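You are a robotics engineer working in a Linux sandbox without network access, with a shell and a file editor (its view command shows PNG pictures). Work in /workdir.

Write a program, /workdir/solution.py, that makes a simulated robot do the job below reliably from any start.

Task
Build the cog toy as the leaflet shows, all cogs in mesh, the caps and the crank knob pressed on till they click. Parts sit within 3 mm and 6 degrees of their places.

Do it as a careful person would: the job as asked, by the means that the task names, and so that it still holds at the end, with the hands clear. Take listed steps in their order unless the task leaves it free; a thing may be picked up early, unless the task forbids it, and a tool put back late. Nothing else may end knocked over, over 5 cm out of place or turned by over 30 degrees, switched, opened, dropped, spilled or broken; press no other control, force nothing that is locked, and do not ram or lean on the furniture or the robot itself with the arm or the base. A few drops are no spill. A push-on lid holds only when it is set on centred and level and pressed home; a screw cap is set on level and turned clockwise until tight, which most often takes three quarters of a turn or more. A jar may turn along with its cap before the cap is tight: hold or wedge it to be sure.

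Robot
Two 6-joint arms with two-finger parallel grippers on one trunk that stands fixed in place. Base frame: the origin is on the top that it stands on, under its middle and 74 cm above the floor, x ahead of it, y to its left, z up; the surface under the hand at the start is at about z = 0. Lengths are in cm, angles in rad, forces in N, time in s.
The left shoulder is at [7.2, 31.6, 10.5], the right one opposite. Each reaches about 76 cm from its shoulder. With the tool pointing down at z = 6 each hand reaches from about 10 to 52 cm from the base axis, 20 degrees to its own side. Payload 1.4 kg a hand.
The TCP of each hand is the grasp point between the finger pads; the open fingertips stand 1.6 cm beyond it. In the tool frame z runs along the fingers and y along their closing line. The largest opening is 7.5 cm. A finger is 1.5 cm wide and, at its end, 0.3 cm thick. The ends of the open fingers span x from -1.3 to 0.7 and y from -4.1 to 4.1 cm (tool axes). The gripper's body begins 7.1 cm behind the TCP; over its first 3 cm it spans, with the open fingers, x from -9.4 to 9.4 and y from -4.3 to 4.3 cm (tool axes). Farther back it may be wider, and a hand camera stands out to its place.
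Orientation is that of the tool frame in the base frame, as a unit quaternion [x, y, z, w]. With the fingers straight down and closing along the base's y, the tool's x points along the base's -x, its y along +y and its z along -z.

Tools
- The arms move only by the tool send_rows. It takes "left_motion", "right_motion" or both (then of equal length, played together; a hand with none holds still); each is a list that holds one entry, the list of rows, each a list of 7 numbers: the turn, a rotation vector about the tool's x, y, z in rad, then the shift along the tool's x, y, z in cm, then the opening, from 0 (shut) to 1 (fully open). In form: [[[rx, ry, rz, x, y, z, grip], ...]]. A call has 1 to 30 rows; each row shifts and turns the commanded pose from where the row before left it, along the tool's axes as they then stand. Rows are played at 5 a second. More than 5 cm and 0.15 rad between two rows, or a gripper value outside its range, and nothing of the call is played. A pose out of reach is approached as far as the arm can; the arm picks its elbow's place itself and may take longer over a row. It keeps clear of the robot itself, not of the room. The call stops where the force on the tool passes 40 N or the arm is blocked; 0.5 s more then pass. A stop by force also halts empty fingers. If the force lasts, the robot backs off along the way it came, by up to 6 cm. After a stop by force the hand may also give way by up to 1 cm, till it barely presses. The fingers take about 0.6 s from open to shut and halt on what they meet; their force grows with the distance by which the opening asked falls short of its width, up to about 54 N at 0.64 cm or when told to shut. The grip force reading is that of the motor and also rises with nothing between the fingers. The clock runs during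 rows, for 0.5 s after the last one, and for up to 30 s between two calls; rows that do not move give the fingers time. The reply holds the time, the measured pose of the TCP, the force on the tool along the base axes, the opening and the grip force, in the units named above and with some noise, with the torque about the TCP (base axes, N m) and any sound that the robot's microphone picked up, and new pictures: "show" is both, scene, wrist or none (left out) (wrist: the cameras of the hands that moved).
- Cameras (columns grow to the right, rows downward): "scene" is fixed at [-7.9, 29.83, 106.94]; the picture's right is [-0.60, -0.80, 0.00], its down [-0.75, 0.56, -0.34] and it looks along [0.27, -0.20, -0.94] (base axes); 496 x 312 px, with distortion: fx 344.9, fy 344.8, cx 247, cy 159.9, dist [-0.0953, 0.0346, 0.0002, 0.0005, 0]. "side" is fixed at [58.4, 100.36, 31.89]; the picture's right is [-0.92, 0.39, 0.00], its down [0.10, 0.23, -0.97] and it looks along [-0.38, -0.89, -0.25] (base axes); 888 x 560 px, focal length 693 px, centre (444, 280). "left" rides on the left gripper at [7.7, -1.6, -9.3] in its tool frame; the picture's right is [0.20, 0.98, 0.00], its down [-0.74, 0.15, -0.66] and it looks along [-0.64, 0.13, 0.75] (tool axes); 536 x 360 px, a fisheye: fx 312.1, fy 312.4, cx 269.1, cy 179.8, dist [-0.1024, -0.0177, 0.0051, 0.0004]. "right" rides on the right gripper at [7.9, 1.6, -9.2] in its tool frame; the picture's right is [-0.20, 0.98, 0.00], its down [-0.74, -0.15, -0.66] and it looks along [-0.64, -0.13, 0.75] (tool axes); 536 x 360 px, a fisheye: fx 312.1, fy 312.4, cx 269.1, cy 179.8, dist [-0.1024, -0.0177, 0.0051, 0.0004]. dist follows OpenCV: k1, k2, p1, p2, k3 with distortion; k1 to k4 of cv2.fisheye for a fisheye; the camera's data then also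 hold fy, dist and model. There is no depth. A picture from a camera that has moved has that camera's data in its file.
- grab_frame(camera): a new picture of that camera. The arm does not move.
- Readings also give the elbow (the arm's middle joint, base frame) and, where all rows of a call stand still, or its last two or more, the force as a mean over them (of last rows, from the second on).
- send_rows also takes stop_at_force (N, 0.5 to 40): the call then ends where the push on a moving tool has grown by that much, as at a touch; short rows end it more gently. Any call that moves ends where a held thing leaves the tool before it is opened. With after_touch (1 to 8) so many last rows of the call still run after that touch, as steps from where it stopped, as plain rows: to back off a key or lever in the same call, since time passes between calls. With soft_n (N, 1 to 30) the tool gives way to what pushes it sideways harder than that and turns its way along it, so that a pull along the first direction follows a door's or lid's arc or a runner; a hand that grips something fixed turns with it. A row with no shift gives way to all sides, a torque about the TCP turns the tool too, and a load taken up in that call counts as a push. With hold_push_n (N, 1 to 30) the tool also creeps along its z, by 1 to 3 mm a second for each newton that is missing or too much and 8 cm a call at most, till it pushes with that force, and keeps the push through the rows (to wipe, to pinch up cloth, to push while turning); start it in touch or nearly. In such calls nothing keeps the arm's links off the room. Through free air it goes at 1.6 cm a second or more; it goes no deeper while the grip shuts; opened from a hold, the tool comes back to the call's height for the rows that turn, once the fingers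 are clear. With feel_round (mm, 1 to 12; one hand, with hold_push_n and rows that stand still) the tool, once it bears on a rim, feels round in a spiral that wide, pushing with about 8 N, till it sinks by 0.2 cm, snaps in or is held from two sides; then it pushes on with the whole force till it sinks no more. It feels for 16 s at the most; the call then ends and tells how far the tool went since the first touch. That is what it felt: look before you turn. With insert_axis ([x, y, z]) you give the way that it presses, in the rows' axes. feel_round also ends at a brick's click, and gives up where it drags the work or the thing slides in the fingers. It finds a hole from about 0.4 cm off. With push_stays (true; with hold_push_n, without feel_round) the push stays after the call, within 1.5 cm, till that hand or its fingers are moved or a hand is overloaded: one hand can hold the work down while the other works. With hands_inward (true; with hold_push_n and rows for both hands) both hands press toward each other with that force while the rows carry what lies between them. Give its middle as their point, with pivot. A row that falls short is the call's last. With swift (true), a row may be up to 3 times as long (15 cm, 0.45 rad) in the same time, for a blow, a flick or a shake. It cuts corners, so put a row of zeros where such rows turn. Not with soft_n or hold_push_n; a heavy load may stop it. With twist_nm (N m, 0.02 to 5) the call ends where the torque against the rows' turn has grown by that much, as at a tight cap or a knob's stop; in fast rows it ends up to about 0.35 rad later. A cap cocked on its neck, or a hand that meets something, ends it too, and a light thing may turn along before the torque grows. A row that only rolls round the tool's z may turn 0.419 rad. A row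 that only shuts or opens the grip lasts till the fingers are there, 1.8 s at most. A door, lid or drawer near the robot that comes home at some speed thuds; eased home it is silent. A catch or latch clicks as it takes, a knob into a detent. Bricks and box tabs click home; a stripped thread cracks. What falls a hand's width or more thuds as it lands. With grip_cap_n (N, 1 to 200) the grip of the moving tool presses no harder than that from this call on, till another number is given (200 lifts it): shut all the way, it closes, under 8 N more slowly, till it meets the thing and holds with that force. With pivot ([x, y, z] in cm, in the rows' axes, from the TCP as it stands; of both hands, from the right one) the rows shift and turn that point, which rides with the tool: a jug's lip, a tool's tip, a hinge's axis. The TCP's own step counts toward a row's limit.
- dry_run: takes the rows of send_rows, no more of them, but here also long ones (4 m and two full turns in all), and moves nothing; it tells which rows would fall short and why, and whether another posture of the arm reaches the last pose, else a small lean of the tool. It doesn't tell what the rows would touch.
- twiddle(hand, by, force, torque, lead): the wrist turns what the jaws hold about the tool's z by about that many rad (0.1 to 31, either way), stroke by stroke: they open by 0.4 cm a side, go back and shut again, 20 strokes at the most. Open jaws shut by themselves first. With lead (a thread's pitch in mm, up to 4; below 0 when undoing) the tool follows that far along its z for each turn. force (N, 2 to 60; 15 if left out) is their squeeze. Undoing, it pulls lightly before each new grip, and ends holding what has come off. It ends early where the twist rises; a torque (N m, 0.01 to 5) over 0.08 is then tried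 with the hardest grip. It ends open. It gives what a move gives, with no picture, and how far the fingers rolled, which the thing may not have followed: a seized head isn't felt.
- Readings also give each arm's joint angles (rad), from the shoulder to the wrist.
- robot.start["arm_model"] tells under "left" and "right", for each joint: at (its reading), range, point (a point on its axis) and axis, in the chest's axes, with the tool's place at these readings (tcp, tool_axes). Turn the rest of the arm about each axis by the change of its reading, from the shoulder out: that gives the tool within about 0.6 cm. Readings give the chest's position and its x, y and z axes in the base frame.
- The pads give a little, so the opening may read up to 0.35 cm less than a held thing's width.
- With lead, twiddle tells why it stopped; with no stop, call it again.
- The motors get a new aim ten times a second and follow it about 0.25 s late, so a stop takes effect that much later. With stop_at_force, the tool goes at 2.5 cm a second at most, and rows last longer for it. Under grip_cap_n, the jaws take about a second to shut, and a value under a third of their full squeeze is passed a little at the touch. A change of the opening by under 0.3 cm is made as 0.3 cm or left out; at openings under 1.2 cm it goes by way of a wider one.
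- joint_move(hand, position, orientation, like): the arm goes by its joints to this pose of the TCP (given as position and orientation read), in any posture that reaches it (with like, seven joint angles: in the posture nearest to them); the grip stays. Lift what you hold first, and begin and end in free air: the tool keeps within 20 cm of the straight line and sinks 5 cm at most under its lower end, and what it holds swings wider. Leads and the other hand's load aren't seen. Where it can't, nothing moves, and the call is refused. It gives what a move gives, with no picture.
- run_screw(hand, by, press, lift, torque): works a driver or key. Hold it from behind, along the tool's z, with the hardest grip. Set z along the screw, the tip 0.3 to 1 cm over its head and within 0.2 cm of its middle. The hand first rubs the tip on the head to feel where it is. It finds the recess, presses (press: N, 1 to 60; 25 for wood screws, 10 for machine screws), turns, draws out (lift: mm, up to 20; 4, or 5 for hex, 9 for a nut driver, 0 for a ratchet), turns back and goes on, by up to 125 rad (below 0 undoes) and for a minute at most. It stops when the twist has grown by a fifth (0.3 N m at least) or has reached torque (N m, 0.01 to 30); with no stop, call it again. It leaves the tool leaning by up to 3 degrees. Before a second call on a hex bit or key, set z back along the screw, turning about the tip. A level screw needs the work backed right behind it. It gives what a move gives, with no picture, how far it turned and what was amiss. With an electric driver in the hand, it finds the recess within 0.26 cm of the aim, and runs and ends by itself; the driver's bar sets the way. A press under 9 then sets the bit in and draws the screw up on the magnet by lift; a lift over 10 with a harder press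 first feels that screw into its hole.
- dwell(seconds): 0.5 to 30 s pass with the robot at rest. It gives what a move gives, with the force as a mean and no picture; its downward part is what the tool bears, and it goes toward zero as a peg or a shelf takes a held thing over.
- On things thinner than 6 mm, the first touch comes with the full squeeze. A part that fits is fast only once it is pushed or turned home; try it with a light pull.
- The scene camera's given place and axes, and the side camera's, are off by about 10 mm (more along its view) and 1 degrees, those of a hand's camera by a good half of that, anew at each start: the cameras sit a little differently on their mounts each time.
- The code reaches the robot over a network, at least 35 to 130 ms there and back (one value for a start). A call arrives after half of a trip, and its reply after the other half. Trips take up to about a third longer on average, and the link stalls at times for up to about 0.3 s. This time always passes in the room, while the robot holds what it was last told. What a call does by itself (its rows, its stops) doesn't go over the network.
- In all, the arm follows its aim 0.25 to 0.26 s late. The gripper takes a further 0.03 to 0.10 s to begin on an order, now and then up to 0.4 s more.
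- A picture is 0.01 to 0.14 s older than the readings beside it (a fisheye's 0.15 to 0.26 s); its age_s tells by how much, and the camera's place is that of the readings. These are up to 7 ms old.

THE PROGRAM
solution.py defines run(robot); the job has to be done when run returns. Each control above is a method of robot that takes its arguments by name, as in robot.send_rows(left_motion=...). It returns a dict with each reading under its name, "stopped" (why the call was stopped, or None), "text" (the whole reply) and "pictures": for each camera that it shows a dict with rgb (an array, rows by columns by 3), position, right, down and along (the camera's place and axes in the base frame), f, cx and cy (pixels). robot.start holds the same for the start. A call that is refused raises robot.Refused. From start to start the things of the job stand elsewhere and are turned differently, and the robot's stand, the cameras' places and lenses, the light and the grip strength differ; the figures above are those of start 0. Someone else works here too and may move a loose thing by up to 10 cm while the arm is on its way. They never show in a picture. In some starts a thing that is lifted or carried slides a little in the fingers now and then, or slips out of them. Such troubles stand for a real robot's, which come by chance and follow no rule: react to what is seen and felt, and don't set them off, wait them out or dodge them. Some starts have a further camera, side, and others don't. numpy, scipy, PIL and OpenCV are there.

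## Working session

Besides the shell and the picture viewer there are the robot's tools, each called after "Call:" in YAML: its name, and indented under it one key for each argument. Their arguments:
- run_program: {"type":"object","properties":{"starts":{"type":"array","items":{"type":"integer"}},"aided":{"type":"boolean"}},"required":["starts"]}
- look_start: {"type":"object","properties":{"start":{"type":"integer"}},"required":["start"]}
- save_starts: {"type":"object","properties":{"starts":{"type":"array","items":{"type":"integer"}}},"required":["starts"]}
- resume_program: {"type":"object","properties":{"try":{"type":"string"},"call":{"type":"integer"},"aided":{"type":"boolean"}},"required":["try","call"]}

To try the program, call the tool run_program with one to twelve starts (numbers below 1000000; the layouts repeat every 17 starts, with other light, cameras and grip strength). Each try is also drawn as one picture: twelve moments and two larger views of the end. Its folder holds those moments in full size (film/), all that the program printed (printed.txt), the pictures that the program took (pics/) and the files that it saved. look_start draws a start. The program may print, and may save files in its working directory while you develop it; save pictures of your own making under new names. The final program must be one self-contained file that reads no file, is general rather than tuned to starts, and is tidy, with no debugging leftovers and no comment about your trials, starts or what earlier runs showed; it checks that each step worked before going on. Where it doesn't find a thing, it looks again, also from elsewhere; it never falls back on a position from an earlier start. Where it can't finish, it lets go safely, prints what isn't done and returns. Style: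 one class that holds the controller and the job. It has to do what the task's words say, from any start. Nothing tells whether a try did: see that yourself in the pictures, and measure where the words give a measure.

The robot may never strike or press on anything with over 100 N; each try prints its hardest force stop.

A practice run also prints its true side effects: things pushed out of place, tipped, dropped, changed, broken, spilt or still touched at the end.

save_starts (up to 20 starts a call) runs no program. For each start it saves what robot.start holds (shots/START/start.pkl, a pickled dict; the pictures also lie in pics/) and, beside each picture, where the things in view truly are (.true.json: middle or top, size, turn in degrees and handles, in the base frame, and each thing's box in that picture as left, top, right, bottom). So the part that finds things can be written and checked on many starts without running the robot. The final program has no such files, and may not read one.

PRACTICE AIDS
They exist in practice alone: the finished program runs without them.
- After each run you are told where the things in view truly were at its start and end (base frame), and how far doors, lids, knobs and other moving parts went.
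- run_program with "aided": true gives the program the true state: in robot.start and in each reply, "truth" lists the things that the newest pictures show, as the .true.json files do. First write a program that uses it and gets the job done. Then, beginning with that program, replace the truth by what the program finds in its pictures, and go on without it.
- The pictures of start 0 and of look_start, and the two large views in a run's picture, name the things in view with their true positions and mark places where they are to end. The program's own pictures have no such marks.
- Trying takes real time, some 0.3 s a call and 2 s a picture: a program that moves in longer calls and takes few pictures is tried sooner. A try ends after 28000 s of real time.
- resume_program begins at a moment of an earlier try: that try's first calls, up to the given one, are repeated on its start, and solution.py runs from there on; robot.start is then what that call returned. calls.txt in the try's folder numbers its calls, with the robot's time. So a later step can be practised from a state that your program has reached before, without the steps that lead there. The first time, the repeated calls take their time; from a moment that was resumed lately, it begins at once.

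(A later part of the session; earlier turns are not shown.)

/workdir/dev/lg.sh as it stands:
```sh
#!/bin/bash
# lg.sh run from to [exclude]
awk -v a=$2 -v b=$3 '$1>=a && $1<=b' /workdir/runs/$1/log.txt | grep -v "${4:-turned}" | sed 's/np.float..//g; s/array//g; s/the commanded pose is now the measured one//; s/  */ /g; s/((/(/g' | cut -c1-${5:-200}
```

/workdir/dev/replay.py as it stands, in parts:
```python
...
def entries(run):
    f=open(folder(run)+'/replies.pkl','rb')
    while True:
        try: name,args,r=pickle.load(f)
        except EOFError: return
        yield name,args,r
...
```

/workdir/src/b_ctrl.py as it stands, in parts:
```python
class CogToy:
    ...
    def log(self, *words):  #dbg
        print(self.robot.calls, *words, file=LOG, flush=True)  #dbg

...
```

```bash
cd /workdir/dev; python - <<'E'
from replay import *
import re,glob
for f in sorted(glob.glob('/workdir/runs/01[0-8]_*/log.txt')):
    t=open(f).read();run=f.split('/')[-2]
    for m in re.finditer(r'^(\d+) TROUBLE the (.*) slipped',t,re.M):
        c=int(m.group(1));g=[int(x) for x in re.findall(r'^(\d+)   gripped',t[:m.start()],re.M)]
        if not g: continue
        g=g[-1];out=[]
        for i,(n,a,r) in enumerate(entries(run)):
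            if i>c:break
            if i>=g and n=='send_rows':
                h=[k for k in a if 'motion' in k][0][:-7]
                if i==g:t0=r['time'];p0=np.array(r[h+'_position'])
                else: out.append(f"{r['time']-t0:.1f}s z{r[h+'_position'][2]:.0f} d{np.hypot(*(r[h+'_position']-p0)[:2]):.0f} o{r[h+'_opening']:.1f}")
        print(run,m.group(2),out)
E
```

```text
014_start11 green cog ['1.5s z6 d0 o2.5', '3.2s z13 d6 o0.0']
014_start5 short spacer ['1.6s z5 d0 o2.0', '4.0s z10 d20 o0.0']
014_start5 tall spacer ['1.6s z6 d0 o2.0', '3.1s z11 d15 o0.0']
014_start5 knob ['1.5s z4 d0 o1.6', '3.9s z11 d3 o0.0']
014_start7 yellow cog ['1.7s z7 d0 o0.0']
015_start13 cap ['1.6s z5 d0 o2.0', '4.8s z10 d37 o0.0']
018_start11 short spacer ['1.6s z5 d0 o1.9', '4.7s z9 d27 o1.9', '5.8s z9 d27 o1.9', '7.0s z8 d27 o1.9', '8.2s z8 d27 o1.9', '10.2s z6 d27 o1.9', '11.8s z6 d27 o0.9']
018_start14 knob ['1.7s z6 d0 o1.7', '7.9s z9 d6 o0.0']
018_start6 cap ['1.7s z5 d0 o2.0', '6.0s z6 d39 o0.0']
```

```bash
cd /workdir/dev; for r in 13 8 0 3; do echo "--- $r"; ./lg.sh 019_start$r 45 900 'turned\|  dry\|glide\|travel' 130 | awk '/INJECT/{n=9} n>0{print; n--} /gripped/{n=0}' | grep -v 'REPLY\|slipped\|== search' | sed 's/np.*//; s/ ]/]/g' | cut -c1-105; done
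```

```text
--- 13
113 INJECT short spacer [40.7, -2.54, 9.46]
127 new short spacer [42.57 -9.32 0.64] upright 0.91 False
127 == short spacer 4 free ([42.57, -9.32, 0.19]), 'upright', (1.6)) right board open 3.6 lean 0.0 tilts 
130 hover (0.77), 74, ([-0.2 , 0.13, 0. , 0. , 0. , -0.]), ([0.03, 0.03, 0.07])) [ 1. -1.]
133 gripped 1.92
199 INJECT tall spacer [42.96, 16.8, 7.43]
204 new tall spacer [38.2 20.43 1.25] upright 0.86 False
204 == tall spacer 0 free ([38.2 , 20.43, 0.05]), 'upright', (0.7)) left board open 3.6 lean -0.0 tilts 0
207 hover (0.84), 73, ([-0.04, -0.03, 0.04, -0. , -0. , 0.]), ([0.04, 0.01, 0.07])) [ 1. -1.]
210 gripped 1.96
213 INJECT tall spacer [36.84, 12.51, 7.47]
218 new tall spacer [37.82 19.25 1.24] upright 0.85 False
218 == tall spacer 0 free ([37.83, 19.25, 0.04]), 'upright', (1.2)) left board open 3.6 lean 0.0 tilts 0 
221 hover (0.85), 73, ([-0.02, -0.06, 0.03, 0. , -0. , 0.]), ([0.04, 0.01, 0.07])) [ 1. -1.]
224 gripped 1.96
227 INJECT tall spacer [30.89, 6.26, 8.92]
232 new tall spacer [32.26 14.11 1.01] lying 0.86 False
232 == tall spacer 0 free ([31.13, 14.5 , 1.01]), 'lying', (11.5)) left [ 46.19 -14.82 0.3] open 3.6 lean
235 hover (0.94), 54, ([-0.16, -0.02, 0.06, -0. , -0. , -0.02]), ([0.01, 0.02, 0.07])) [ 0. -0.]
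239 gripped 2.0
256 INJECT tall spacer [20.51, 1.18, 11.27]
263 new tall spacer [23.47 0.49 0.95] lying 0.94 False
263 TROUBLE no hand can take the tall spacer
265 new tall spacer [ 67.97 -23.94 1.11] lying 0.8 False
265 new tall spacer [22.14 -0.02 0.97] lying 1.0 False
277 INJECT tall spacer [23.02, 0.66, 6.73]
279 TROUBLE no hand can take the tall spacer
309 new tall spacer [22.16 4.17 1.27] upright 0.85 False
309 new tall spacer [21.94 1.65 3.12] upright 0.9 False
309 == tall spacer 0 free ([21.77, 0.76, 2.41]), 'upright', (1.8)) right board open 3.6 lean -0.0 tilts 0
313 hover (0.75), 71, ([ 0.1 , 0.94, -0.11, 0. , 0. , 0.]), ([0.03, 0.02, 0.07])) [ 2. -2.]
--- 8
170 INJECT green cog [38.42, -17.09, 9.13]
175 new green cog [ 41.22 -23.91 1.09] upright 0.94 False
175 == green cog 2 free ([ 41.22, -23.91, -0.01]), 'upright', (0.6)) right board open 4.1 lean -0.0 tilts
178 hover (0.82), 157, ([ 0.04, 0.04, 0.02, -0. , -0. , -0.01]), ([0.02, 0.01, 0.05])) [0. 0.]
181 gripped 2.48
206 INJECT yellow cog [27.44, -5.72, 11.72]
213 new yellow cog [24.13 -1.43 3.33] upright 0.75 False
213 == yellow cog 1 free ([24.14, -1.43, 1.98]), 'upright', (0.4)) right board open 6.4 lean 0.0 tilts 0 
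216 hover (0.86), 217, ([ 0.14, 0.22, 0.04, 0. , -0. , 0.]), ([0.02, 0.01, 0.04])) [0.86 0.36]
219 gripped 4.71
241 INJECT blue cog [35.92, 2.27, 13.73]
248 new blue cog [36.53 9.64 1.85] upright 0.87 True
248 == blue cog 3 free ([36.46, 9.34, 0.79]), 'upright', (2.7)) left board open 4.1 lean 0.03 tilts 2 18
253 hover (0.84), 166, ([-0.12, -0.26, 0.2 , -0.03, 0.02, -0.]), ([0.01, 0.03, 0.06])) [0. 0.]
256 gripped 2.41
337 INJECT cap [42.77, -18.82, 4.45]
342 new cap [ 42.84 -19.1 0.74] upright 1.0 False
342 == cap 1 free ([ 42.1 , -38.21, -0.]), 'upright', (0.1)) right board open 3.7 lean -0.0 tilts 0 0
345 hover (0.97), 38, ([-0.01, 0.04, -0.01, -0. , 0. , 0.]), ([0.04, 0.02, 0.08])) [ 0.76 -0.76]
348 gripped 1.98
392 INJECT cap [28.23, -14.65, 10.99]
404 == cap 3 free ([ 7.65, 0.07, -0.02]), 'upright', (2.8)) right board open 3.7 lean -0.0 tilts 18 18
407 hover (0.87), 38, ([ 0.15, 0.19, -0.02, 0. , -0. , 0.]), ([0.02, 0.01, 0.08])) [ 0.57 -0.57]
410 gripped 1.95
490 INJECT cap [28.2, -33.94, 10.05]
495 new cap [ 44.6 -103.73 0.54] upright 0.69 False
495 new cap [ 35.78 -38.76 1.03] lying 1.0 False
495 == cap 4 free ([ 35.62, -39.49, 1.03]), 'lying', (8.5)) right [ 41.7 -31.5 0.42] open 3.7 lean 0.0 ti
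498 hover (0.72), 71, ([ 0.09, 0.09, -0.03, 0. , -0. , 0.04]), ([0.02, 0.01, 0.08])) [0. 0.]
501 gripped 1.99
--- 0
89 INJECT short spacer [38.21, 23.23, 7.84]
94 new short spacer [43.87 24.14 1.01] lying 0.79 False
94 == short spacer 3 free ([ 31.22, -30.59, 0.]), 'upright', (2.5)) right [12. -1.5 0.] open 3.6 lean 0.0
99 hover (0.73), 80, ([ 0.01, -0.01, 0.09, 0. , -0. , -0.]), ([0.04, 0.01, 0.07])) [ 3. -3.]
102 gripped 1.99
106 INJECT short spacer [11.59, -1.63, 2.56]
107 TROUBLE injected: the held thing left the tool
108 == short spacer 3 held ([11.96, -1.74, 2.38]), 'upright', (2.6)) right [21. 0. 0.] open 1.9 lean 0.01
110 held 0.65 1 58 [ 0.1 -0.01 0.66 -0. -0.06 0.]
114 == short spacer 3 free ([21.02, 0.27, 0.]), 'upright', (0.5)) left board open 3.6 lean 0.0 tilts 0 0
119 hover (0.74), 82, ([ 0.16, 0.2 , 0.16, -0. , -0. , 0.]), ([0.03, 0.03, 0.07])) [ 4. -4.]
122 gripped 1.95
249 INJECT blue cog [28.69, 45.1, 5.82]
254 new blue cog [29.65 45.32 1.1] upright 0.95 False
254 == blue cog 3 free ([29.65, 45.32, 0.]), 'upright', (0.6)) left board open 4.1 lean 0.0 tilts 0 0
257 hover (0.88), 173, ([ 0.1 , 0.09, -0. , -0. , -0. , -0.]), ([0.02, 0.01, 0.05])) [0. 0.]
260 gripped 2.46
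288 INJECT purple cog [35.08, 11.43, 6.08]
289 TROUBLE injected: the held thing left the tool
292 == purple cog 4 held ([35.36, 11.44, 8.74]), 'upright', (2.5)) right [10.5 -3. 0.] open 2.5 lean 0.03
294 held 0.72 0 114 [ 0.09 0.05 0.04 0. -0.03 0.02]
298 == purple cog 4 free ([10.6, -3.1, 0.]), 'upright', (0.2)) left board open 4.1 lean 0.0 tilts 0 0
303 hover (0.78), 163, ([ 0.1 , 0.06, -0.02, -0. , 0. , -0.]), ([0.01, 0.02, 0.05])) [0. 0.]
306 gripped 2.46
309 INJECT purple cog [21.86, 1.27, 7.74]
316 new purple cog [15.26 -2.57 1.08] upright 0.92 False
316 == purple cog 4 free ([15.26, -2.57, -0.02]), 'upright', (0.7)) left board open 4.1 lean -0.0 tilts 0
321 hover (0.82), 162, ([ 0.01, 0.13, 0.02, -0. , -0. , -0.]), ([0.01, 0.02, 0.05])) [0. 0.]
324 gripped 2.46
346 INJECT red cog [30.61, 30.02, 11.75]
353 new red cog [34.23 27.85 5.87] upright 0.85 True
353 == red cog 0 free ([33.53, 28.2 , 5.09]), 'upright', (3.4)) left [30. 48. 0.] open 4.1 lean 0.03 tilt
356 hover (0.67), 211, ([ 0.01, -0.02, -0. , 0. , 0.01, -0.]), ([0.02, 0.01, 0.05])) [0. 0.]
359 gripped 2.46
--- 3
87 INJECT short spacer [41.15, 44.14, 6.68]
89 == short spacer 3 free ([40.02, -0.8 , 0.]), 'upright', (1.0)) left board open 3.6 lean 0.0 tilts 0 0
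91 hover (0.75), 82, ([ 0.06, 0.03, 0.11, 0. , -0. , -0.]), ([0.01, 0.04, 0.07])) [ 8. -8.]
94 gripped 1.94
98 INJECT short spacer [37.59, 1.56, 11.91]
104 new short spacer [41.21 47.15 0.86] lying 0.75 False
104 new short spacer [40.01 -1.26 0.51] upright 0.85 False
104 == short spacer 3 free ([40.01, -1.26, 0.06]), 'upright', (1.6)) left board open 3.6 lean -0.0 tilts 
108 hover (0.77), 80, ([ 0.22, 0.12, 0.08, 0. , -0. , -0.]), ([0.02, 0.04, 0.07])) [ 1. -1.]
111 gripped 1.94
183 INJECT yellow cog [27.02, 23.26, 11.58]
190 new yellow cog [33.94 24.65 3.34] upright 0.93 True
190 == yellow cog 1 free ([33.95, 24.64, 1.99]), 'upright', (0.8)) left board open 6.4 lean 0.01 tilts 0 
193 hover (0.89), 212, ([ 0.02, -0.01, 0.04, 0. , 0. , -0.]), ([0.01, 0.02, 0.04])) [0.92 0.4]
196 gripped 4.71
213 INJECT yellow cog [27.03, 23.17, 10.52]
218 new yellow cog [27.72 22.57 5.2] upright 0.69 True
218 == yellow cog 1 free ([27.79, 22.51, 3.86]), 'upright', (2.2)) left board open 6.4 lean -0.06 tilts 4
221 hover (0.85), 215, ([ 0.05, -0.02, -0.05, 0. , 0.01, 0.01]), ([0.03, 0.02, 0.05])) [0.84 0.35]
224 gripped 4.71
303 INJECT cap [29.39, 44.73, 7.22]
308 new cap [26.42 50.99 0.73] upright 1.0 False
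308 == cap 0 free ([10.02, 54.9 , -0.03]), 'upright', (0.6)) left board open 3.7 lean -0.0 tilts 0 0
311 hover (1.0), 38, ([ 0.09, 0.16, -0.01, 0. , -0. , -0.]), ([0.01, 0.05, 0.08])) [ 0.56 -0.56]
314 gripped 1.98
317 INJECT cap [29.44, 30.65, 10.61]
322 new cap [29.9 36.4 0.74] upright 0.95 False
322 == cap 0 free ([41.63, 9.11, -0.02]), 'upright', (1.3)) left board open 3.7 lean 0.0 tilts 0 0
325 hover (1.0), 38, ([-0.06, 0.07, -0.03, 0. , 0. , 0.]), ([0.04, 0.03, 0.08])) [ 0.64 -0.64]
328 gripped 1.98
```

```bash
cd /workdir; mkdir -p dev/src_v4; cp src/* dev/src_v4/; wc -l src/*.py; cat src/build.sh; cat src/a_base.py
```

```text
   630 src/a_base.py
   361 src/b_ctrl.py
   411 src/c_1look.py
   496 src/c_2job.py
    26 src/m_dry.py
     6 src/m_main.py
    32 src/m_stress.py
    44 src/z_dev.py
  2006 total
#!/bin/bash
# usage: build.sh main-file
cd /workdir/src; cat a_base.py b_ctrl.py $(ls c_*.py 2>/dev/null) z_dev.py $1 > ../solution.py; python -c "compile(open('/workdir/solution.py').read(),'s','exec')"
"""Builds the cog toy of the leaflet with two arms and their hand cameras.

The hand cameras survey the table; the same pictures calibrate the arms. Each part is then
measured from close by, picked, measured again in the fingers together with the board, put on
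its axle and checked. Lengths are in cm, angles in rad, poses are 4 x 4 matrices.
"""
from contextlib import suppress
from itertools import product
from types import SimpleNamespace as Record

import cv2
import numpy as np
from numpy.linalg import inv, norm
from scipy.spatial.transform import Rotation

DEG = np.pi / 180

# The arm: the offset before each joint, the joint axes, and the TCP beyond the last joint.
LINKS = np.array([(0, 0, 10.51), (2, 0, 0), (0, 0, 26.4), (-6, 0, 24.5), (0, 0, 7.35), (0, 0, 0)])
AXES = np.eye(3)[[2, 1, 1, 1, 0, 2]]
TCP = np.array([4.4, 0, 16.7])
FULL_OPENING = 7.5
# Which of the seven readings are these joints, and what they read at zero.
JOINTS, JOINT_ZERO = [0, 1, 3, 4, 5, 6], np.array([0, 0, 0, 0, np.pi / 2, 0])
# What the readings do not tell, as a mean and a spread: joint offsets, the camera's mount,
# sag per N m of gravity, and backlash.
ERROR_MEAN = np.array([[0] * 6, [0] * 6, [0, .06, .07, .35, 2, 0], [-.15, 0, 0, 0, 0, -.04]]) * DEG
ERROR_SPREAD = np.array([[1.5, 1.5, 1.5, 3, 3, 3], [30, 30, 30, .7, .7, .7],
                         [.01, .1, .15, .4, .8, .8], [.1, .05, .03, .05, .1, .1]]) * DEG
STAND_SPREAD = np.array([1, 1, 1, .015, .015, .015])
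# A finger's corners in the tool frame, level by level, with y counted from its pad.
FINGER = np.array([[(.7, 0, 1.6), (.7, .3, 1.6), (-.6, .3, 1.6), (-.6, 0, 1.6)],
                   [(.7, 0, -1.3), (.7, .75, -1.3), (-3.5, .9, -1.3), (-3.5, 0, -1.3)],
                   [(.8, 0, -4.8), (.8, 2.4, -4.8), (-5.8, 2.3, -3.1), (-5.8, 0, -3.1)],
                   [(.8, 0, -6.8), (.8, 2.5, -6.8), (-9.8, 2.5, -3.5), (-9.8, 0, -3.5)]])
# Roughly what the robot keeps apart, as balls with their radius last: those on a finger, the
# right hand and the wrist from those on the base, the arm's first joint and its second.
FINGER_BALLS = np.array([(-.6, 0, -.6, 1.3), (-.6, 1.8, -5.8, 1.6)])
HAND_BALLS = np.array([(-5.7, 0, -8.5, 5.7), (8.7, 1.9, -12, 2.7), (3.3, 1.6, -10.2, 1.5)])
WRIST_BALLS = np.array([(-11.4, 0, 6.3, 4.4), (3.5, 0, 6.8, 5.5)])
BODY_BALLS = [np.array([(-1.1, 0, 1.1, 6.9), (-15.2, 0, 4.3, 13.3), (-1.4, 0, 8.1, 3.5),
                        (-4.4, 0, 17.2, 2.8), (-9.7, 0, 28.7, 2.5)]),
              np.array([(7.8, 0, -5.3, 1.1), (1.4, 0, -.9, 5.3)]),
              np.array([(-1.4, 0, 5.8, 4.8), (-.5, 0, 10.9, 3.4)])]
PARKED_RADIUS = 5.3

PAD = np.array([.08, 0, 1.15])
TILTS = np.array([-25, -18, -10, 0, 10, 20, 30, 37, 44]) * DEG
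TRANSIT = 12.5
HOVER = 3.5
RELAY = 2.
STEEPEST = 32 * DEG
PATIENCE = 400.
UP = np.array([0, 0, 1.])
# The map of heights: its cell, its corner and its rows and columns.
CELL, MAP_CORNER, MAP_SIZE = .25, np.array([-20, -90]), (720, 440)

# The toy. Axles: place on the board and height of the top.
BOARD = Record(length=29.6, width=16., corner=1.5, height=1.98)
AXLES = np.array([(-8.832, .802, 7.5), (-3.305, -1.777, 6.5), (.628, 2.897, 6.),
                  (5.213, -.32, 6.), (9.965, 2.649, 6.)])
AXLE_RADIUS = .49
BORE = .535
HUB_RADIUS = 1.26
DISC = 1.18
PINION = Record(teeth=8, foot=1.5)
PIN = Record(offset=2.75, radius=.37, height=.95)
TOOTH = ((-.552, .325), (0, .281), (.388, .133))
# Width is where the fingers hold a part, and tips how high above its foot they end.
KINDS = {
    'short spacer': Record(colour='white', radius=1., height=.9, teeth=0, width=2., tips=.12),
    'tall spacer': Record(colour='black', radius=1., height=2.4, teeth=0, width=2., tips=1.),
    'cap': Record(colour='orange', radius=1.04, height=1.5, teeth=0, width=2.08, tips=.4),
    'knob': Record(colour='wood', radius=.9, height=4., teeth=0, width=1.8, tips=2.4),
    'red cog': Record(colour='red', radius=4.4, height=2.2, teeth=16, width=2.52, tips=1.36),
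    'yellow cog': Record(colour='yellow', radius=3.9, height=2.7, teeth=14, width=4.78, tips=1.5),
    'green cog': Record(colour='green', radius=2.9, height=2.2, teeth=10, width=2.52, tips=1.36),
    'blue cog': Record(colour='blue', radius=3.4, height=2.2, teeth=12, width=2.52, tips=1.36),
    'purple cog': Record(colour='purple', radius=2.9, height=2.2, teeth=10, width=2.52, tips=1.36),
}
PRESSED = ('cap', 'knob')
POSTURES = ('upright', 'lying', 'inverted')
# The leaflet's steps: the part, its axle and the height at which it ends.
SEAT = BOARD.height + .9
STEPS = [Record(kind=kind, axle=axle, height=height) for kind, axle, height in (
    [('short spacer', axle, BOARD.height) for axle in (1, 2, 3, 4)]
    + [('tall spacer', 0, BOARD.height), ('green cog', 2, SEAT), ('yellow cog', 1, SEAT),
       ('blue cog', 3, SEAT), ('purple cog', 4, SEAT), ('red cog', 0, BOARD.height + 2.4)]
    + [('cap', axle, AXLES[axle, 2] - .85) for axle in range(5)]
    + [('knob', 0, BOARD.height + 2.4 + DISC)])]
# The cog that each one meshes with when it is put on, and that one's teeth at its level.
MATES = {'yellow cog': ('green cog', 10), 'blue cog': ('green cog', 10),
         'purple cog': ('blue cog', 12), 'red cog': ('yellow cog', PINION.teeth)}
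LEAFLET = Record(width=42., lean=27 * DEG, wall=18.)

# Hand poses that between them show the whole table: bearing, reach, height, tilt and roll.
SURVEY = [(-70, 19, 14, 5, -50), (-30, 20, 14, 10, -50), (-10, 20, 14, 20, -50),
          (20, 20, 14, 20, -50), (30, 24, 14, 20, -50), (50, 24, 14, 0, -80), (40, 20, 14, 0, 50),
          (40, 20, 14, 0, 80), (30, 24, 14, 0, 50), (-10, 20, 14, 20, 50), (-40, 19, 14, 5, 80)]

# Colours as log red/green, log blue/green and log brightness, each relative to the table.
PALETTE = [('table', 0, 0, 0), ('table', 0, .04, -.45), ('white', .11, .12, .3),
           ('white', .17, .13, -.15), ('black', .08, .08, -1.15), ('black', .17, .18, -.65),
           ('wood', .31, -.15, .15),
           ('wood', .41, -.24, -.45), ('wood', .17, -.1, .3), ('orange', .67, -.52, -.1),
           ('orange', .8, -.65, -.6), ('orange', .55, -.34, 0),
           ('red', .9, .07, -.45), ('red', 1.2, 0, -1.1), ('yellow', .34, -.7, 0),
           ('yellow', .45, -1.2, -.6), ('green', -.33, -.3, -.35), ('green', -.55, -.55, -.9),
           ('blue', -.27, .6, -.5), ('purple', .47, .72, -.7)]
COLOURS = ['hidden'] + sorted({entry[0] for entry in PALETTE})


# ---------------------------------------------------------------- poses and the arm's geometry

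def pose(shift=(0, 0, 0), turn=(0, 0, 0)):
    """Poses from shifts and rotation vectors, singly or stacked."""
    shift, turn = np.broadcast_arrays(np.array(shift, float), np.array(turn, float))
    out = np.zeros(shift.shape[:-1] + (4, 4))
    matrices = Rotation.from_rotvec(turn.reshape(-1, 3).copy()).as_matrix()
    out[..., :3, :3] = matrices.reshape(shift.shape + (3,))
    out[..., :3, 3] = shift
    out[..., 3, 3] = 1
    return out


def about(axis, angle):
    """A turn about the axis 'x', 'y' or 'z'."""
    return pose(turn=np.multiply.outer(angle, np.eye(3)['xyz'.index(axis)]))


def raised(frame, height):
    return pose(np.multiply.outer(height, (0, 0, 1))) @ frame


def gap(to, origin):
    """The shift and the turn, along the base axes, that lead from one pose to another."""
    turn = to[..., :3, :3] @ np.swapaxes(origin[..., :3, :3], -1, -2)
    vector = Rotation.from_matrix(turn.reshape(-1, 3, 3)).as_rotvec().reshape(turn.shape[:-1])
    return np.concatenate([to[..., :3, 3] - origin[..., :3, 3], vector], -1)


def moved(frame, step):
    """The pose after such a shift and turn."""
    out = pose(turn=step[..., 3:]) @ frame
    out[..., :3, 3] = frame[..., :3, 3] + step[..., :3]
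    return out


def apply(frame, points):
    return points @ np.swapaxes(frame[..., :3, :3], -1, -2) + frame[..., None, :3, 3]


def unit(vectors):
    return vectors / (norm(vectors, axis=-1, keepdims=True) + 1e-12)


def wrap(angle, period=2 * np.pi):
    return (angle + period / 2) % period - period / 2


def heading(frame):
    """The turn about the vertical of a thing that stands or lies, told by its y axis."""
    return np.arctan2(-frame[..., 0, 1], frame[..., 1, 1])


def slant(tool):
    """How far a z axis is from pointing straight down."""
    return np.arccos((-tool[..., 2, 2]).clip(-1, 1))


def joint_frames(foot, angles):
    """The frames of the six joints and, last, that of the TCP."""
    links = pose(LINKS, AXES * angles[..., None])
    frames = [pose(foot)]
    for joint in range(6):
        frames.append(frames[-1] @ links[..., joint, :, :])
    return frames[1:] + [frames[-1] @ pose(TCP)]


def forward(foot, angles):
    return joint_frames(foot, angles)[-1]


def inverse(foot, tool):
    """The joint angles for tool poses; not a number where the arm is too short."""
    wrist = tool[..., :3, 3] - tool[..., :3, :3] @ TCP - foot
    swing = np.arctan2(wrist[..., 1], wrist[..., 0])
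    rest = about('z', -swing) @ tool
    pitch = np.arctan2(rest[..., 0, 2], rest[..., 2, 2]) % (2 * np.pi)
    out = norm(wrist[..., :2], axis=-1) - LINKS[1, 0] - LINKS[4, 2] * np.sin(pitch)
    up = wrist[..., 2] - LINKS[0, 2] - LINKS[4, 2] * np.cos(pitch)
    upper, fore = LINKS[2, 2], norm(LINKS[3])
    cosine = (out ** 2 + up ** 2 - upper ** 2 - fore ** 2) / (2 * upper * fore)
    bend = np.arccos(np.where(np.abs(cosine) < .97, cosine, np.nan))
    shoulder = np.arctan2(out, up) - np.arctan2(fore * np.sin(bend), upper + fore * np.cos(bend))
    elbow = bend - np.arctan2(LINKS[3, 0], LINKS[3, 2])
    return np.stack([swing, shoulder, elbow, pitch - shoulder - elbow,
                     -np.arcsin(rest[..., 1, 2].clip(-1, 1)),
                     np.arctan2(rest[..., 1, 0], rest[..., 1, 1])], -1)


def gravity_torques(angles):
    """What the arm's own weight puts on each joint, in N m."""
    frames = joint_frames((0, 0, 0), angles)
    at = [frame[..., :3, 3] for frame in frames]
    masses = [(1, 1.3, (at[1] + at[2]) / 2), (2, 1., (at[2] + at[3]) / 2), (3, .6, at[4]),
              (5, .9, apply(frames[6], np.array([[-3., 0, -9]]))[..., 0, :])]
    return np.stack([sum((np.cross(centre - at[joint], (0, 0, -.0981 * mass))
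                          * (frames[joint][..., :3, :3] @ AXES[joint])).sum(-1)
                         for last, mass, centre in masses if last >= joint)
                     for joint in range(6)], -1)


def body_room(hand, angles, opening):
    """About how much nearer the robot would let the hand come to its body or its other arm."""
    frames, finger = joint_frames(hand.foot, angles), FINGER_BALLS + (0, opening / 2, 0, 0)
    own = np.vstack([finger, finger * (1, -1, 1, 1), HAND_BALLS * (1, hand.side, 1, 1)])
    centres = np.concatenate([apply(frames[-1], own[:, :3]), apply(frames[3], WRIST_BALLS[:, :3])], -2)
    gaps = [(norm(centres[..., None, :] - apply(frame, balls[:, :3])[..., None, :, :], axis=-1)
             - balls[:, 3]).min(-1) for frame, balls in zip([np.eye(4), *frames], BODY_BALLS)]
    gaps.append(norm(centres[..., :2] - hand.foot[:2] * (1, -1), axis=-1) - PARKED_RADIUS)
    return (np.min(gaps, 0) - np.r_[own[:, 3], WRIST_BALLS[:, 3]]).min(-1)


def finger_corners(opening):
    """Both fingers' corners, as (finger, level, corner, xyz)."""
    one = FINGER + (0, opening / 2, 0)
    return np.array([one, one * (1, -1, 1)])


def hand_points(opening, side):
    """Points on the hand in the tool frame, each with the room to be kept below it."""
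    corners = finger_corners(opening)
    flank = np.linspace(corners[:, :, 1], corners[:, :, 2], 4, axis=2)
    corners = np.concatenate([corners[:, :, [0, 3]], flank], 2)
    edges = np.linspace(corners[:, :-1], corners[:, 1:], 4, endpoint=False).reshape(-1, 3)
    camera = [(x, side * y, z) for x, z in ((9.4, -8), (6.5, -7.6), (9.4, -10.5)) for y in (.2, 3)]
    body = [(x, y, z) for x, z in ((-9.4, -9), (0, -7.3)) for y in (-4.2, 0, 4.2)]
    points = np.vstack([edges, corners[:, -1].reshape(-1, 3), camera, body])
    return np.c_[points, (.2 * (1.6 - points[:, 2])).clip(0, .6)]


def wrist_points(frames):
    """Points on the wrist's motor, which stands out behind the roll axis, and on its sides."""
    return apply(frames[3], np.array([(-8.5, y, z) for y in (-3, 3) for z in (3.5, 11)]
                                     + [(-4, 0, 0), (0, -4.5, 7), (0, 4.5, 7)], float))


# ---------------------------------------------------------------- models of the things

def circle(radius, sides=32):
    angle = np.arange(sides) * 2 * np.pi / sides
    return radius * np.c_[np.cos(angle), np.sin(angle)] / np.cos(np.pi / sides) ** .5


def toothed(teeth):
    flank = np.array([(teeth / 4 + out, -half) for out, half in TOOTH])
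    flank[0, 0] = np.sqrt(flank[0, 0] ** 2 - flank[0, 1] ** 2)
    tooth = np.vstack([flank, flank[::-1] * (1, -1)])
    return np.vstack([tooth @ turn[:2, :2].T
                      for turn in about('z', np.arange(teeth) * 2 * np.pi / teeth)])


def board_outline():
    inner = np.array([BOARD.length, BOARD.width]) / 2 - BOARD.corner
    arcs = []
    for quarter, signs in enumerate(((1, 1), (-1, 1), (-1, -1), (1, -1))):
        angle = (quarter + np.linspace(0, 1, 6)) * np.pi / 2
        arcs.append(inner * signs + BOARD.corner * np.c_[np.cos(angle), np.sin(angle)])
    sides = [np.linspace(arcs[i][-1], arcs[(i + 1) % 4][0], (46, 24)[i % 2])[1:-1]
             for i in range(4)]
    return np.vstack([piece for pair in zip(arcs, sides) for piece in pair])


def solid(outline, bottom, top, at=(0, 0), rounding=0., chamfer=0., levels=3, hole=0.):
    """An upright prism. Each sample of its edges holds a point, a tangent, the normals of the
    two faces that meet there, and whether it is sharp enough to show inside the silhouette."""
    profile = [(0, bottom)]
    if rounding:
        profile += [(rounding * (1 - np.cos(a)), top - rounding * (1 - np.sin(a)))
                    for a in np.linspace(0, np.pi / 2, 5)]
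    else:
        profile += [(0, top - chamfer), (chamfer, top)] if chamfer else [(0, top)]
    following = np.roll(outline, -1, 0)
    along = np.c_[unit(following - outline), np.zeros(len(outline))]
    out, up = np.cross(along, (0, 0, 1)), np.array([0, 0, 1.]) + 0 * along
    middles = np.c_[(outline + following) / 2 + at, np.zeros(len(outline))]
    corners = np.c_[outline + at, np.zeros(len(outline))]
    slopes = unit(np.diff(profile, axis=0))
    faces = [-up] + [rise * out + inset * up for inset, rise in slopes] + [up]
    samples = [(middles - inset * out + z * up, along, faces[i], faces[i + 1],
                up * (i == 0 or not rounding)) for i, (inset, z) in enumerate(profile)]
< truncated lines 306-332 >
...rn [solid(circle(spec.radius), 0, spec.height, hole=BORE)] + mouths
    upper = [solid(circle(HUB_RADIUS), DISC, spec.height, levels=2)]
    if kind == 'yellow cog':
        upper = [solid(toothed(PINION.teeth), PINION.foot, spec.height, levels=1)]
    if kind == 'red cog':
        upper += [solid(circle(PIN.radius, 12), DISC, DISC + PIN.height, (PIN.offset, 0), chamfer=.1)]
    return [solid(toothed(spec.teeth), 0, DISC, levels=1)] + upper + mouths


def board_model():
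    return [solid(board_outline(), 0, BOARD.height, levels=1)] + [
        solid(circle(AXLE_RADIUS, 16), BOARD.height, top, (x, y), chamfer=.15, levels=7)
        for x, y, top in AXLES]


def solids(shape):
    return [body for body in shape if body.radii is not None]


def placed(shape, seat):
    """A model's solids as they stand at an upright pose."""
    return [Record(edges=body.edges @ seat[:3, :3].T + np.outer((1, 0, 0, 0, 0), seat[:3, 3]),
                   at=seat[:2, :2] @ body.at + seat[:2, 3], bearings=body.bearings + heading(seat),
                   radii=body.radii, hole=body.hole, bottom=body.bottom + seat[2, 3],
                   top=body.top + seat[2, 3])
            for body in solids(shape)]


def drum(body, margin=0.):
    """Points on the two rims of the cylinder round a solid."""
    rim = circle(body.radii.max() + margin, 16) + body.at
    return np.array([(x, y, z) for x, y in rim for z in (body.bottom, body.top)])


def flipped(kind):
    return raised(about('x', np.pi), KINDS[kind].height)


def twins(kind):
    """The turns of a part after which it looks the same, or nearly."""
    spec = KINDS[kind]
    if spec.teeth:
        return about('z', np.arange(spec.teeth) * 2 * np.pi / spec.teeth)
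    return np.array([np.eye(4), flipped(kind)])


def nearest_twin(kind, frame, like):
    frames, column = frame @ twins(kind), 0 if KINDS[kind].teeth else 2
    return frames[(frames[:, :3, column] @ like[:3, column]).argmax()]


def needed(kind, done=0):
    """How many parts of a kind the steps after so many call for."""
    return sum(step.kind == kind for step in STEPS[done:])


def clamped(kind, frame):
    """Where a part at this pose in the tool frame comes to lie as the fingers shut on it."""
    axis, middle = frame[..., :3, 2], middle_of(kind, frame)
    square = unit(axis * np.where(np.abs(axis[..., 1:2]) > .7, (0, 1, 0), (1, 0, 1)))
    return pose(middle * (1, 0, 1), np.cross(axis, square)) @ pose(-middle) @ frame


def middle_of(kind, frame):
    return frame[..., :3, 3] + frame[..., :3, 2] * KINDS[kind].height / 2


def lowest_of(kind, frame):
    """The height of a part's lowest point."""
    spec, cos = KINDS[kind], frame[2, 2]
    return frame[2, 3] + min(0, spec.height * cos) - spec.radius * np.sqrt(max(0, 1 - cos ** 2))


def posture(frame):
    return 'upright' if frame[2, 2] > .6 else 'inverted' if frame[2, 2] < -.6 else 'lying'


def resting(kind, spot, yaw, lean):
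    """The pose of a part that touches a spot, its axis leaning so far from the vertical."""
    spec = KINDS[kind]
    middle = spec.height / 2 * np.abs(np.cos(lean)) + spec.radius * np.abs(np.sin(lean))
    return (raised(pose(spot), middle) @ about('z', yaw) @ about('y', lean)
            @ pose((0, 0, -spec.height / 2)))


def loose(shift, turn, lift=0., lean=0.):
    """The covariance of a thing that may have slid and turned on what it stands on."""
    return np.diag(np.square([shift, shift, lift, lean, lean, turn]))


def first_hit(shape, eye, rays):
    """How far rays from the eye go before they meet one of the solids."""
    nearest = np.full(len(rays), np.inf)
    rise = np.where(np.abs(rays[:, 2]) < 1e-9, 1e-9, rays[:, 2])
    flat = (rays[:, :2] ** 2).sum(1) + 1e-12
    for body in solids(shape):
        start = eye[:2] - body.at
        middle = -(rays[:, :2] @ start) / flat
        half = np.sqrt(np.maximum(middle ** 2 - (start @ start - body.radii.max() ** 2) / flat, 0))
        ends = np.sort([(body.bottom - eye[2]) / rise, (body.top - eye[2]) / rise], 0)
        enter = np.maximum(np.maximum(ends[0], middle - half), 0)
        leave = np.minimum(ends[1], middle + half)
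        which = np.flatnonzero(leave > enter)
        run = enter[which, None] + (leave - enter)[which, None] * np.linspace(.02, .98, 12)
        x, y = (start[i] + run * rays[which, i, None] for i in (0, 1))
        rim = np.interp(np.arctan2(y, x), body.bearings, body.radii, period=2 * np.pi)
        inside = (np.hypot(x, y) + .02 < rim) & (np.hypot(x, y) > 1.06 * body.hole)
        nearest[which] = np.minimum(nearest[which], np.where(inside, run, np.inf).min(1))
    return nearest


def in_sight(points, eye, things):
    """Which points none of these things, given as (shape, pose), hides from the eye."""
    rays = points - eye
    hits = [first_hit(shape, apply(inv(at), eye[None])[0], unit(rays) @ at[:3, :3])
            for shape, at in things]
    return np.min(hits, 0) > norm(rays, axis=1) - .25


def visible_edges(shape, frame, eye, others=()):
    """The edge samples that an eye sees: points, tangents and outward directions in the thing's
    frame, and which of them lie on a silhouette."""
    points, tangents, one, two, sharp = np.vstack([b.edges for b in shape]).transpose(1, 0, 2)
    toward = apply(inv(frame), eye[None]) - points
    fronts = [(toward * normal).sum(1) >= 0 for normal in (one, two)]
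    outline = fronts[0] != fronts[1]
    keep = np.flatnonzero(outline | (fronts[0] & (sharp[:, 2] > 0)))
    keep = keep[in_sight(apply(frame, points[keep]), eye, [(shape, frame), *others])]
    return points[keep], tangents[keep], (one + two)[keep], outline[keep]


# ---------------------------------------------------------------- pictures

def stretch(lens, angle):
    """The radius at which the fisheye shows a ray at this angle from its axis."""
    return angle * np.polyval([*lens['dist'][::-1], 1], angle ** 2)


def project(lens, points):
    """The pixels of points given in the camera's frame."""
    radius = np.hypot(points[..., 0], points[..., 1]) + 1e-9
    angle = np.arctan2(radius, points[..., 2])
    scale = np.where(angle < 1.25, stretch(lens, angle), 9) / radius
    return points[..., :2] * scale[..., None] * (lens['f'], lens['fy']) + (lens['cx'], lens['cy'])


def unproject(lens, pixels):
    """The unit rays of pixels, in the camera's frame."""
    flat = (np.asarray(pixels, float) - (lens['cx'], lens['cy'])) / (lens['f'], lens['fy'])
    table = np.linspace(0, 1.25, 500)
    angle = np.interp(norm(flat, axis=-1), stretch(lens, table), table)[..., None]
    return np.concatenate([np.sin(angle) * unit(flat), np.cos(angle)], -1)


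def pixels_of(view, points):
    return project(view.lens, apply(inv(view.camera), points))


def lookup(image, pixels):
    """The image's values at these pixels; zero outside it."""
    column, row = np.moveaxis(np.rint(pixels).astype(int), -1, 0)
    inside = (column >= 0) & (column < image.shape[1]) & (row >= 0) & (row < image.shape[0])
    return (image[row * inside, column * inside].T * inside.T).T


def shows(view, *colours):
    return np.isin(view.labels, [COLOURS.index(colour) for colour in colours])


def tones(rgb):
    logs = np.log(cv2.GaussianBlur(rgb, (0, 0), .8) + 4)
    return np.dstack([logs[..., 0] - logs[..., 1], logs[..., 2] - logs[..., 1], logs.mean(2)])


def table_chroma(views):
    """The commonest chroma of the ground right before the robot."""
    spots = np.dstack([*np.mgrid[8:45, -30:31], np.zeros((37, 61))])
    seen = np.vstack([lookup(tones(view.rgb), pixels_of(view, spots)).reshape(-1, 3) for view in views])
    seen = seen[seen[:, 2] > 4.3, :2]
    chroma = np.median(seen, 0)
    for width in (.16, .1, .07):
        chroma = np.median(seen[norm(seen - chroma, axis=1) < width], 0)
    return chroma


def classify(rgb, usable, chroma):
    """Each pixel's colour name as an index, given about the table's chroma."""
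    tone = tones(rgb)
    coarse, fit = tone[::4, ::4], usable[::4, ::4] & (tone[::4, ::4, 2] > 4)
    for width in (.06, .07):
        table = fit & (norm(coarse[..., :2] - chroma, axis=2) < width)
        if table.sum() > 150:
            chroma = np.median(coarse[table][:, :2], 0)
    weight = table.astype(np.float32)
    overall = np.median(coarse[table if table.sum() > 150 else fit][:, 2])
    local = ((cv2.GaussianBlur(coarse[..., 2] * weight, (0, 0), 6) + .01 * overall)
             / (cv2.GaussianBlur(weight, (0, 0), 6) + .01))
    tone[..., :2] -= chroma
    tone[..., 2] -= cv2.resize(local, rgb.shape[1::-1])
    scale = np.float32([1, 1, .16])
    marks = np.float32([entry[1:] for entry in PALETTE])
    nearest = (tone @ (2 * marks * scale).T - marks ** 2 @ scale).argmax(2)
    names = np.uint8([COLOURS.index(entry[0]) for entry in PALETTE])
    return names[nearest] * usable


def find_edges(image, pixels, normals, width):
    """The offset and the strength of the best edge along each normal. In a one-channel image
    only a fall counts."""
    step = .5 if width < 8 else 1.
    run = np.arange(-width - 3 * step, width + 3.2 * step, step)
    spots = (pixels[:, None] + normals[:, None] * run[:, None]).astype(np.float32)
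    side = np.float32(.7 * normals[:, None, ::-1] * (1, -1))
    profile = sum(cv2.remap(image, spots + k * side, None, cv2.INTER_CUBIC,
                            borderMode=cv2.BORDER_REPLICATE) for k in (-1, 0, 1)) / 3
    change = (profile[:, 3:] + profile[:, 2:-1] - profile[:, 1:-2] - profile[:, :-3]) / 2
    strength = norm(change, axis=2) if change.ndim == 3 else np.maximum(-change, 0)
    offsets = (run[2:-3] + run[3:-2]) / 2
    before, at, after = strength[:, :-2], strength[:, 1:-1], strength[:, 2:]
    score = at * (at >= before) * (at >= after) * np.exp(-.5 * (offsets / width) ** 2)
    best = np.arange(len(score)), score.argmax(1)
    vertex = (before - after)[best] / ((before + after - 2 * at)[best] - 1e-9)
    return offsets[best[1]] + step / 2 * vertex.clip(-2, 2), at[best] * (score[best] > 0)


def view_noise(view, frame, slack=1.):
    """The covariance that a picture's own uncertain place gives the pose of a thing in it."""
    lever = np.eye(6)
    lever[:3, 3:] = np.cross(frame[:3, 3] - view.camera[:3, 3], np.eye(3))
    return lever * (slack * np.repeat((.06, .002), 3)) ** 2 @ lever.T


def fit(view, shape, frame, covariance, coarse=(), fine=(2.5, 1.5, 1.2), region=None, others=()):
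    """Fits a model to a picture: with the coarse widths its silhouette to a region, then with
    the fine ones all its edges to the colours. None where too little of it is in sight."""
    prior, guess = np.eye(7) / .3 ** 2, frame
    prior[:6, :6] = inv(covariance + 1e-10 * np.eye(6))
    if len(coarse):
        region = cv2.GaussianBlur(region.astype(np.float32) * 60, (0, 0), 1)
    bias, edges, seen_at = 0., None, None
    for count, width in enumerate((*coarse, *fine)):
        rough = count < len(coarse)
        if edges is None or norm(gap(frame, seen_at) * (1, 1, 1, 5, 5, 5)) > .3:
            edges, seen_at = visible_edges(shape, frame, view.camera[:3, 3], others), frame
        points, tangents, outward = (vectors @ frame[:3, :3].T for vectors in edges[:3])
        around = pixels_of(view, points + frame[:3, 3] + .01 * np.eye(4)[:, None, 1:])
        pixels, slopes = around[0], (around[1:] - around[0]).transpose(1, 2, 0) / .01
        normals = unit((slopes @ tangents[..., None])[:, ::-1, 0] * (1, -1))
        pull = (normals[..., None] * slopes).sum(1)
        sign = np.where((pull * outward).sum(1) < 0, -1, 1)[:, None]
        use = lookup(view.clear, pixels) & (edges[3] | (not rough))
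        if use.sum() < 12:
            return None
        normals, pull, points = (normals * sign)[use], (pull * sign)[use], points[use]
        offset, strength = find_edges(region if rough else view.rgb, pixels[use], normals, width)
        rows = np.c_[pull, np.cross(points, pull), edges[3][use]]
        trust = np.minimum(strength / 12, 1) * min(1, 80 / use.sum()) / (1.5 if rough else .5) ** 2
        offset = offset - bias * rows[:, 6]
        state, step = np.r_[gap(frame, guess), bias], np.zeros(7)
        for scale in (width, width / 2, max(width / 4, .4)):
            weight = trust / (1 + ((offset - rows @ step) / scale) ** 2)
            normal, gradient = rows.T * weight @ rows, rows.T @ (weight * offset)
            step = np.linalg.solve(normal + prior, gradient - prior @ state)
        frame, bias = moved(frame, step[:6]), bias + step[6]
    left = offset - rows @ step
    agree = (np.abs(left) < (2 if rough else .8)) * np.minimum(strength / 6, 1)
    # What the picture alone says of the pose, as an offset from the result and its covariance.
    alone = inv(normal + np.diag(np.array([3, 3, 3, .3, .3, .3, .3]) ** -2.))
    return Record(pose=frame, support=agree.mean(), count=int(use.sum()),
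                  share=use.sum() / len(use), offset=(alone @ (gradient - normal @ step))[:6],
                  covariance=alone[:6, :6], spread=inv(normal + prior)[:6, :6],
                  outline=(agree @ edges[3][use]) / max(edges[3][use].sum(), 1),
                  pixels=pixels[use], agree=agree)


def from_above(views, height, *colours):
    """A map, in cells twice the usual size, of how often a spot showed these colours."""
    x, y = np.indices(np.array(MAP_SIZE) // 2)[::-1] * 2 * CELL + MAP_CORNER[:, None, None]
    spots = np.dstack([x, y, np.full(x.shape, height)])
    votes, looks = 0. * x, .2
    for view in views:
        pixels = pixels_of(view, spots)
        weight = lookup(view.clear, pixels) * (40 / norm(spots - view.camera[:3, 3], axis=2)) ** 2
        votes, looks = votes + weight * lookup(shows(view, *colours), pixels), looks + weight
    return votes / looks


def best_rectangle(layers, pattern, headings):
    """The score and the pose at which a pattern, one mask of x and y for each layer of such a
    map, covers most of them."""
    x, y = np.meshgrid(*[np.arange(-24, 24.1, 2 * CELL)] * 2)
    results = []
    for angle in headings:
        cos, sin = np.cos(angle), np.sin(angle)
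        masks = pattern(cos * x + sin * y, cos * y - sin * x)
        score = sum(cv2.filter2D(np.float32(layer), -1, np.float32(mask / mask.sum()),
                                 borderType=cv2.BORDER_CONSTANT) for layer, mask in zip(layers, masks))
        _, top, _, where = cv2.minMaxLoc(score)
        results.append((top, *where, angle))
    top, *cell, angle = max(results)
    return top, pose((*(MAP_CORNER + 2 * CELL * np.array(cell)), 0), angle * UP)


def stamp(ground, points, top):
    """Raises a map of heights to this top within the hull of these points."""
    hull = cv2.convexHull(np.int32((points[:, :2] - MAP_CORNER) / CELL + .5))
    patch = cv2.fillConvexPoly(np.zeros(MAP_SIZE, np.uint8), hull, 1)
    np.maximum(ground, top, out=ground, where=patch > 0)


def height_at(ground, spots):
    return lookup(ground, (spots[..., :2] - MAP_CORNER) / CELL)
```

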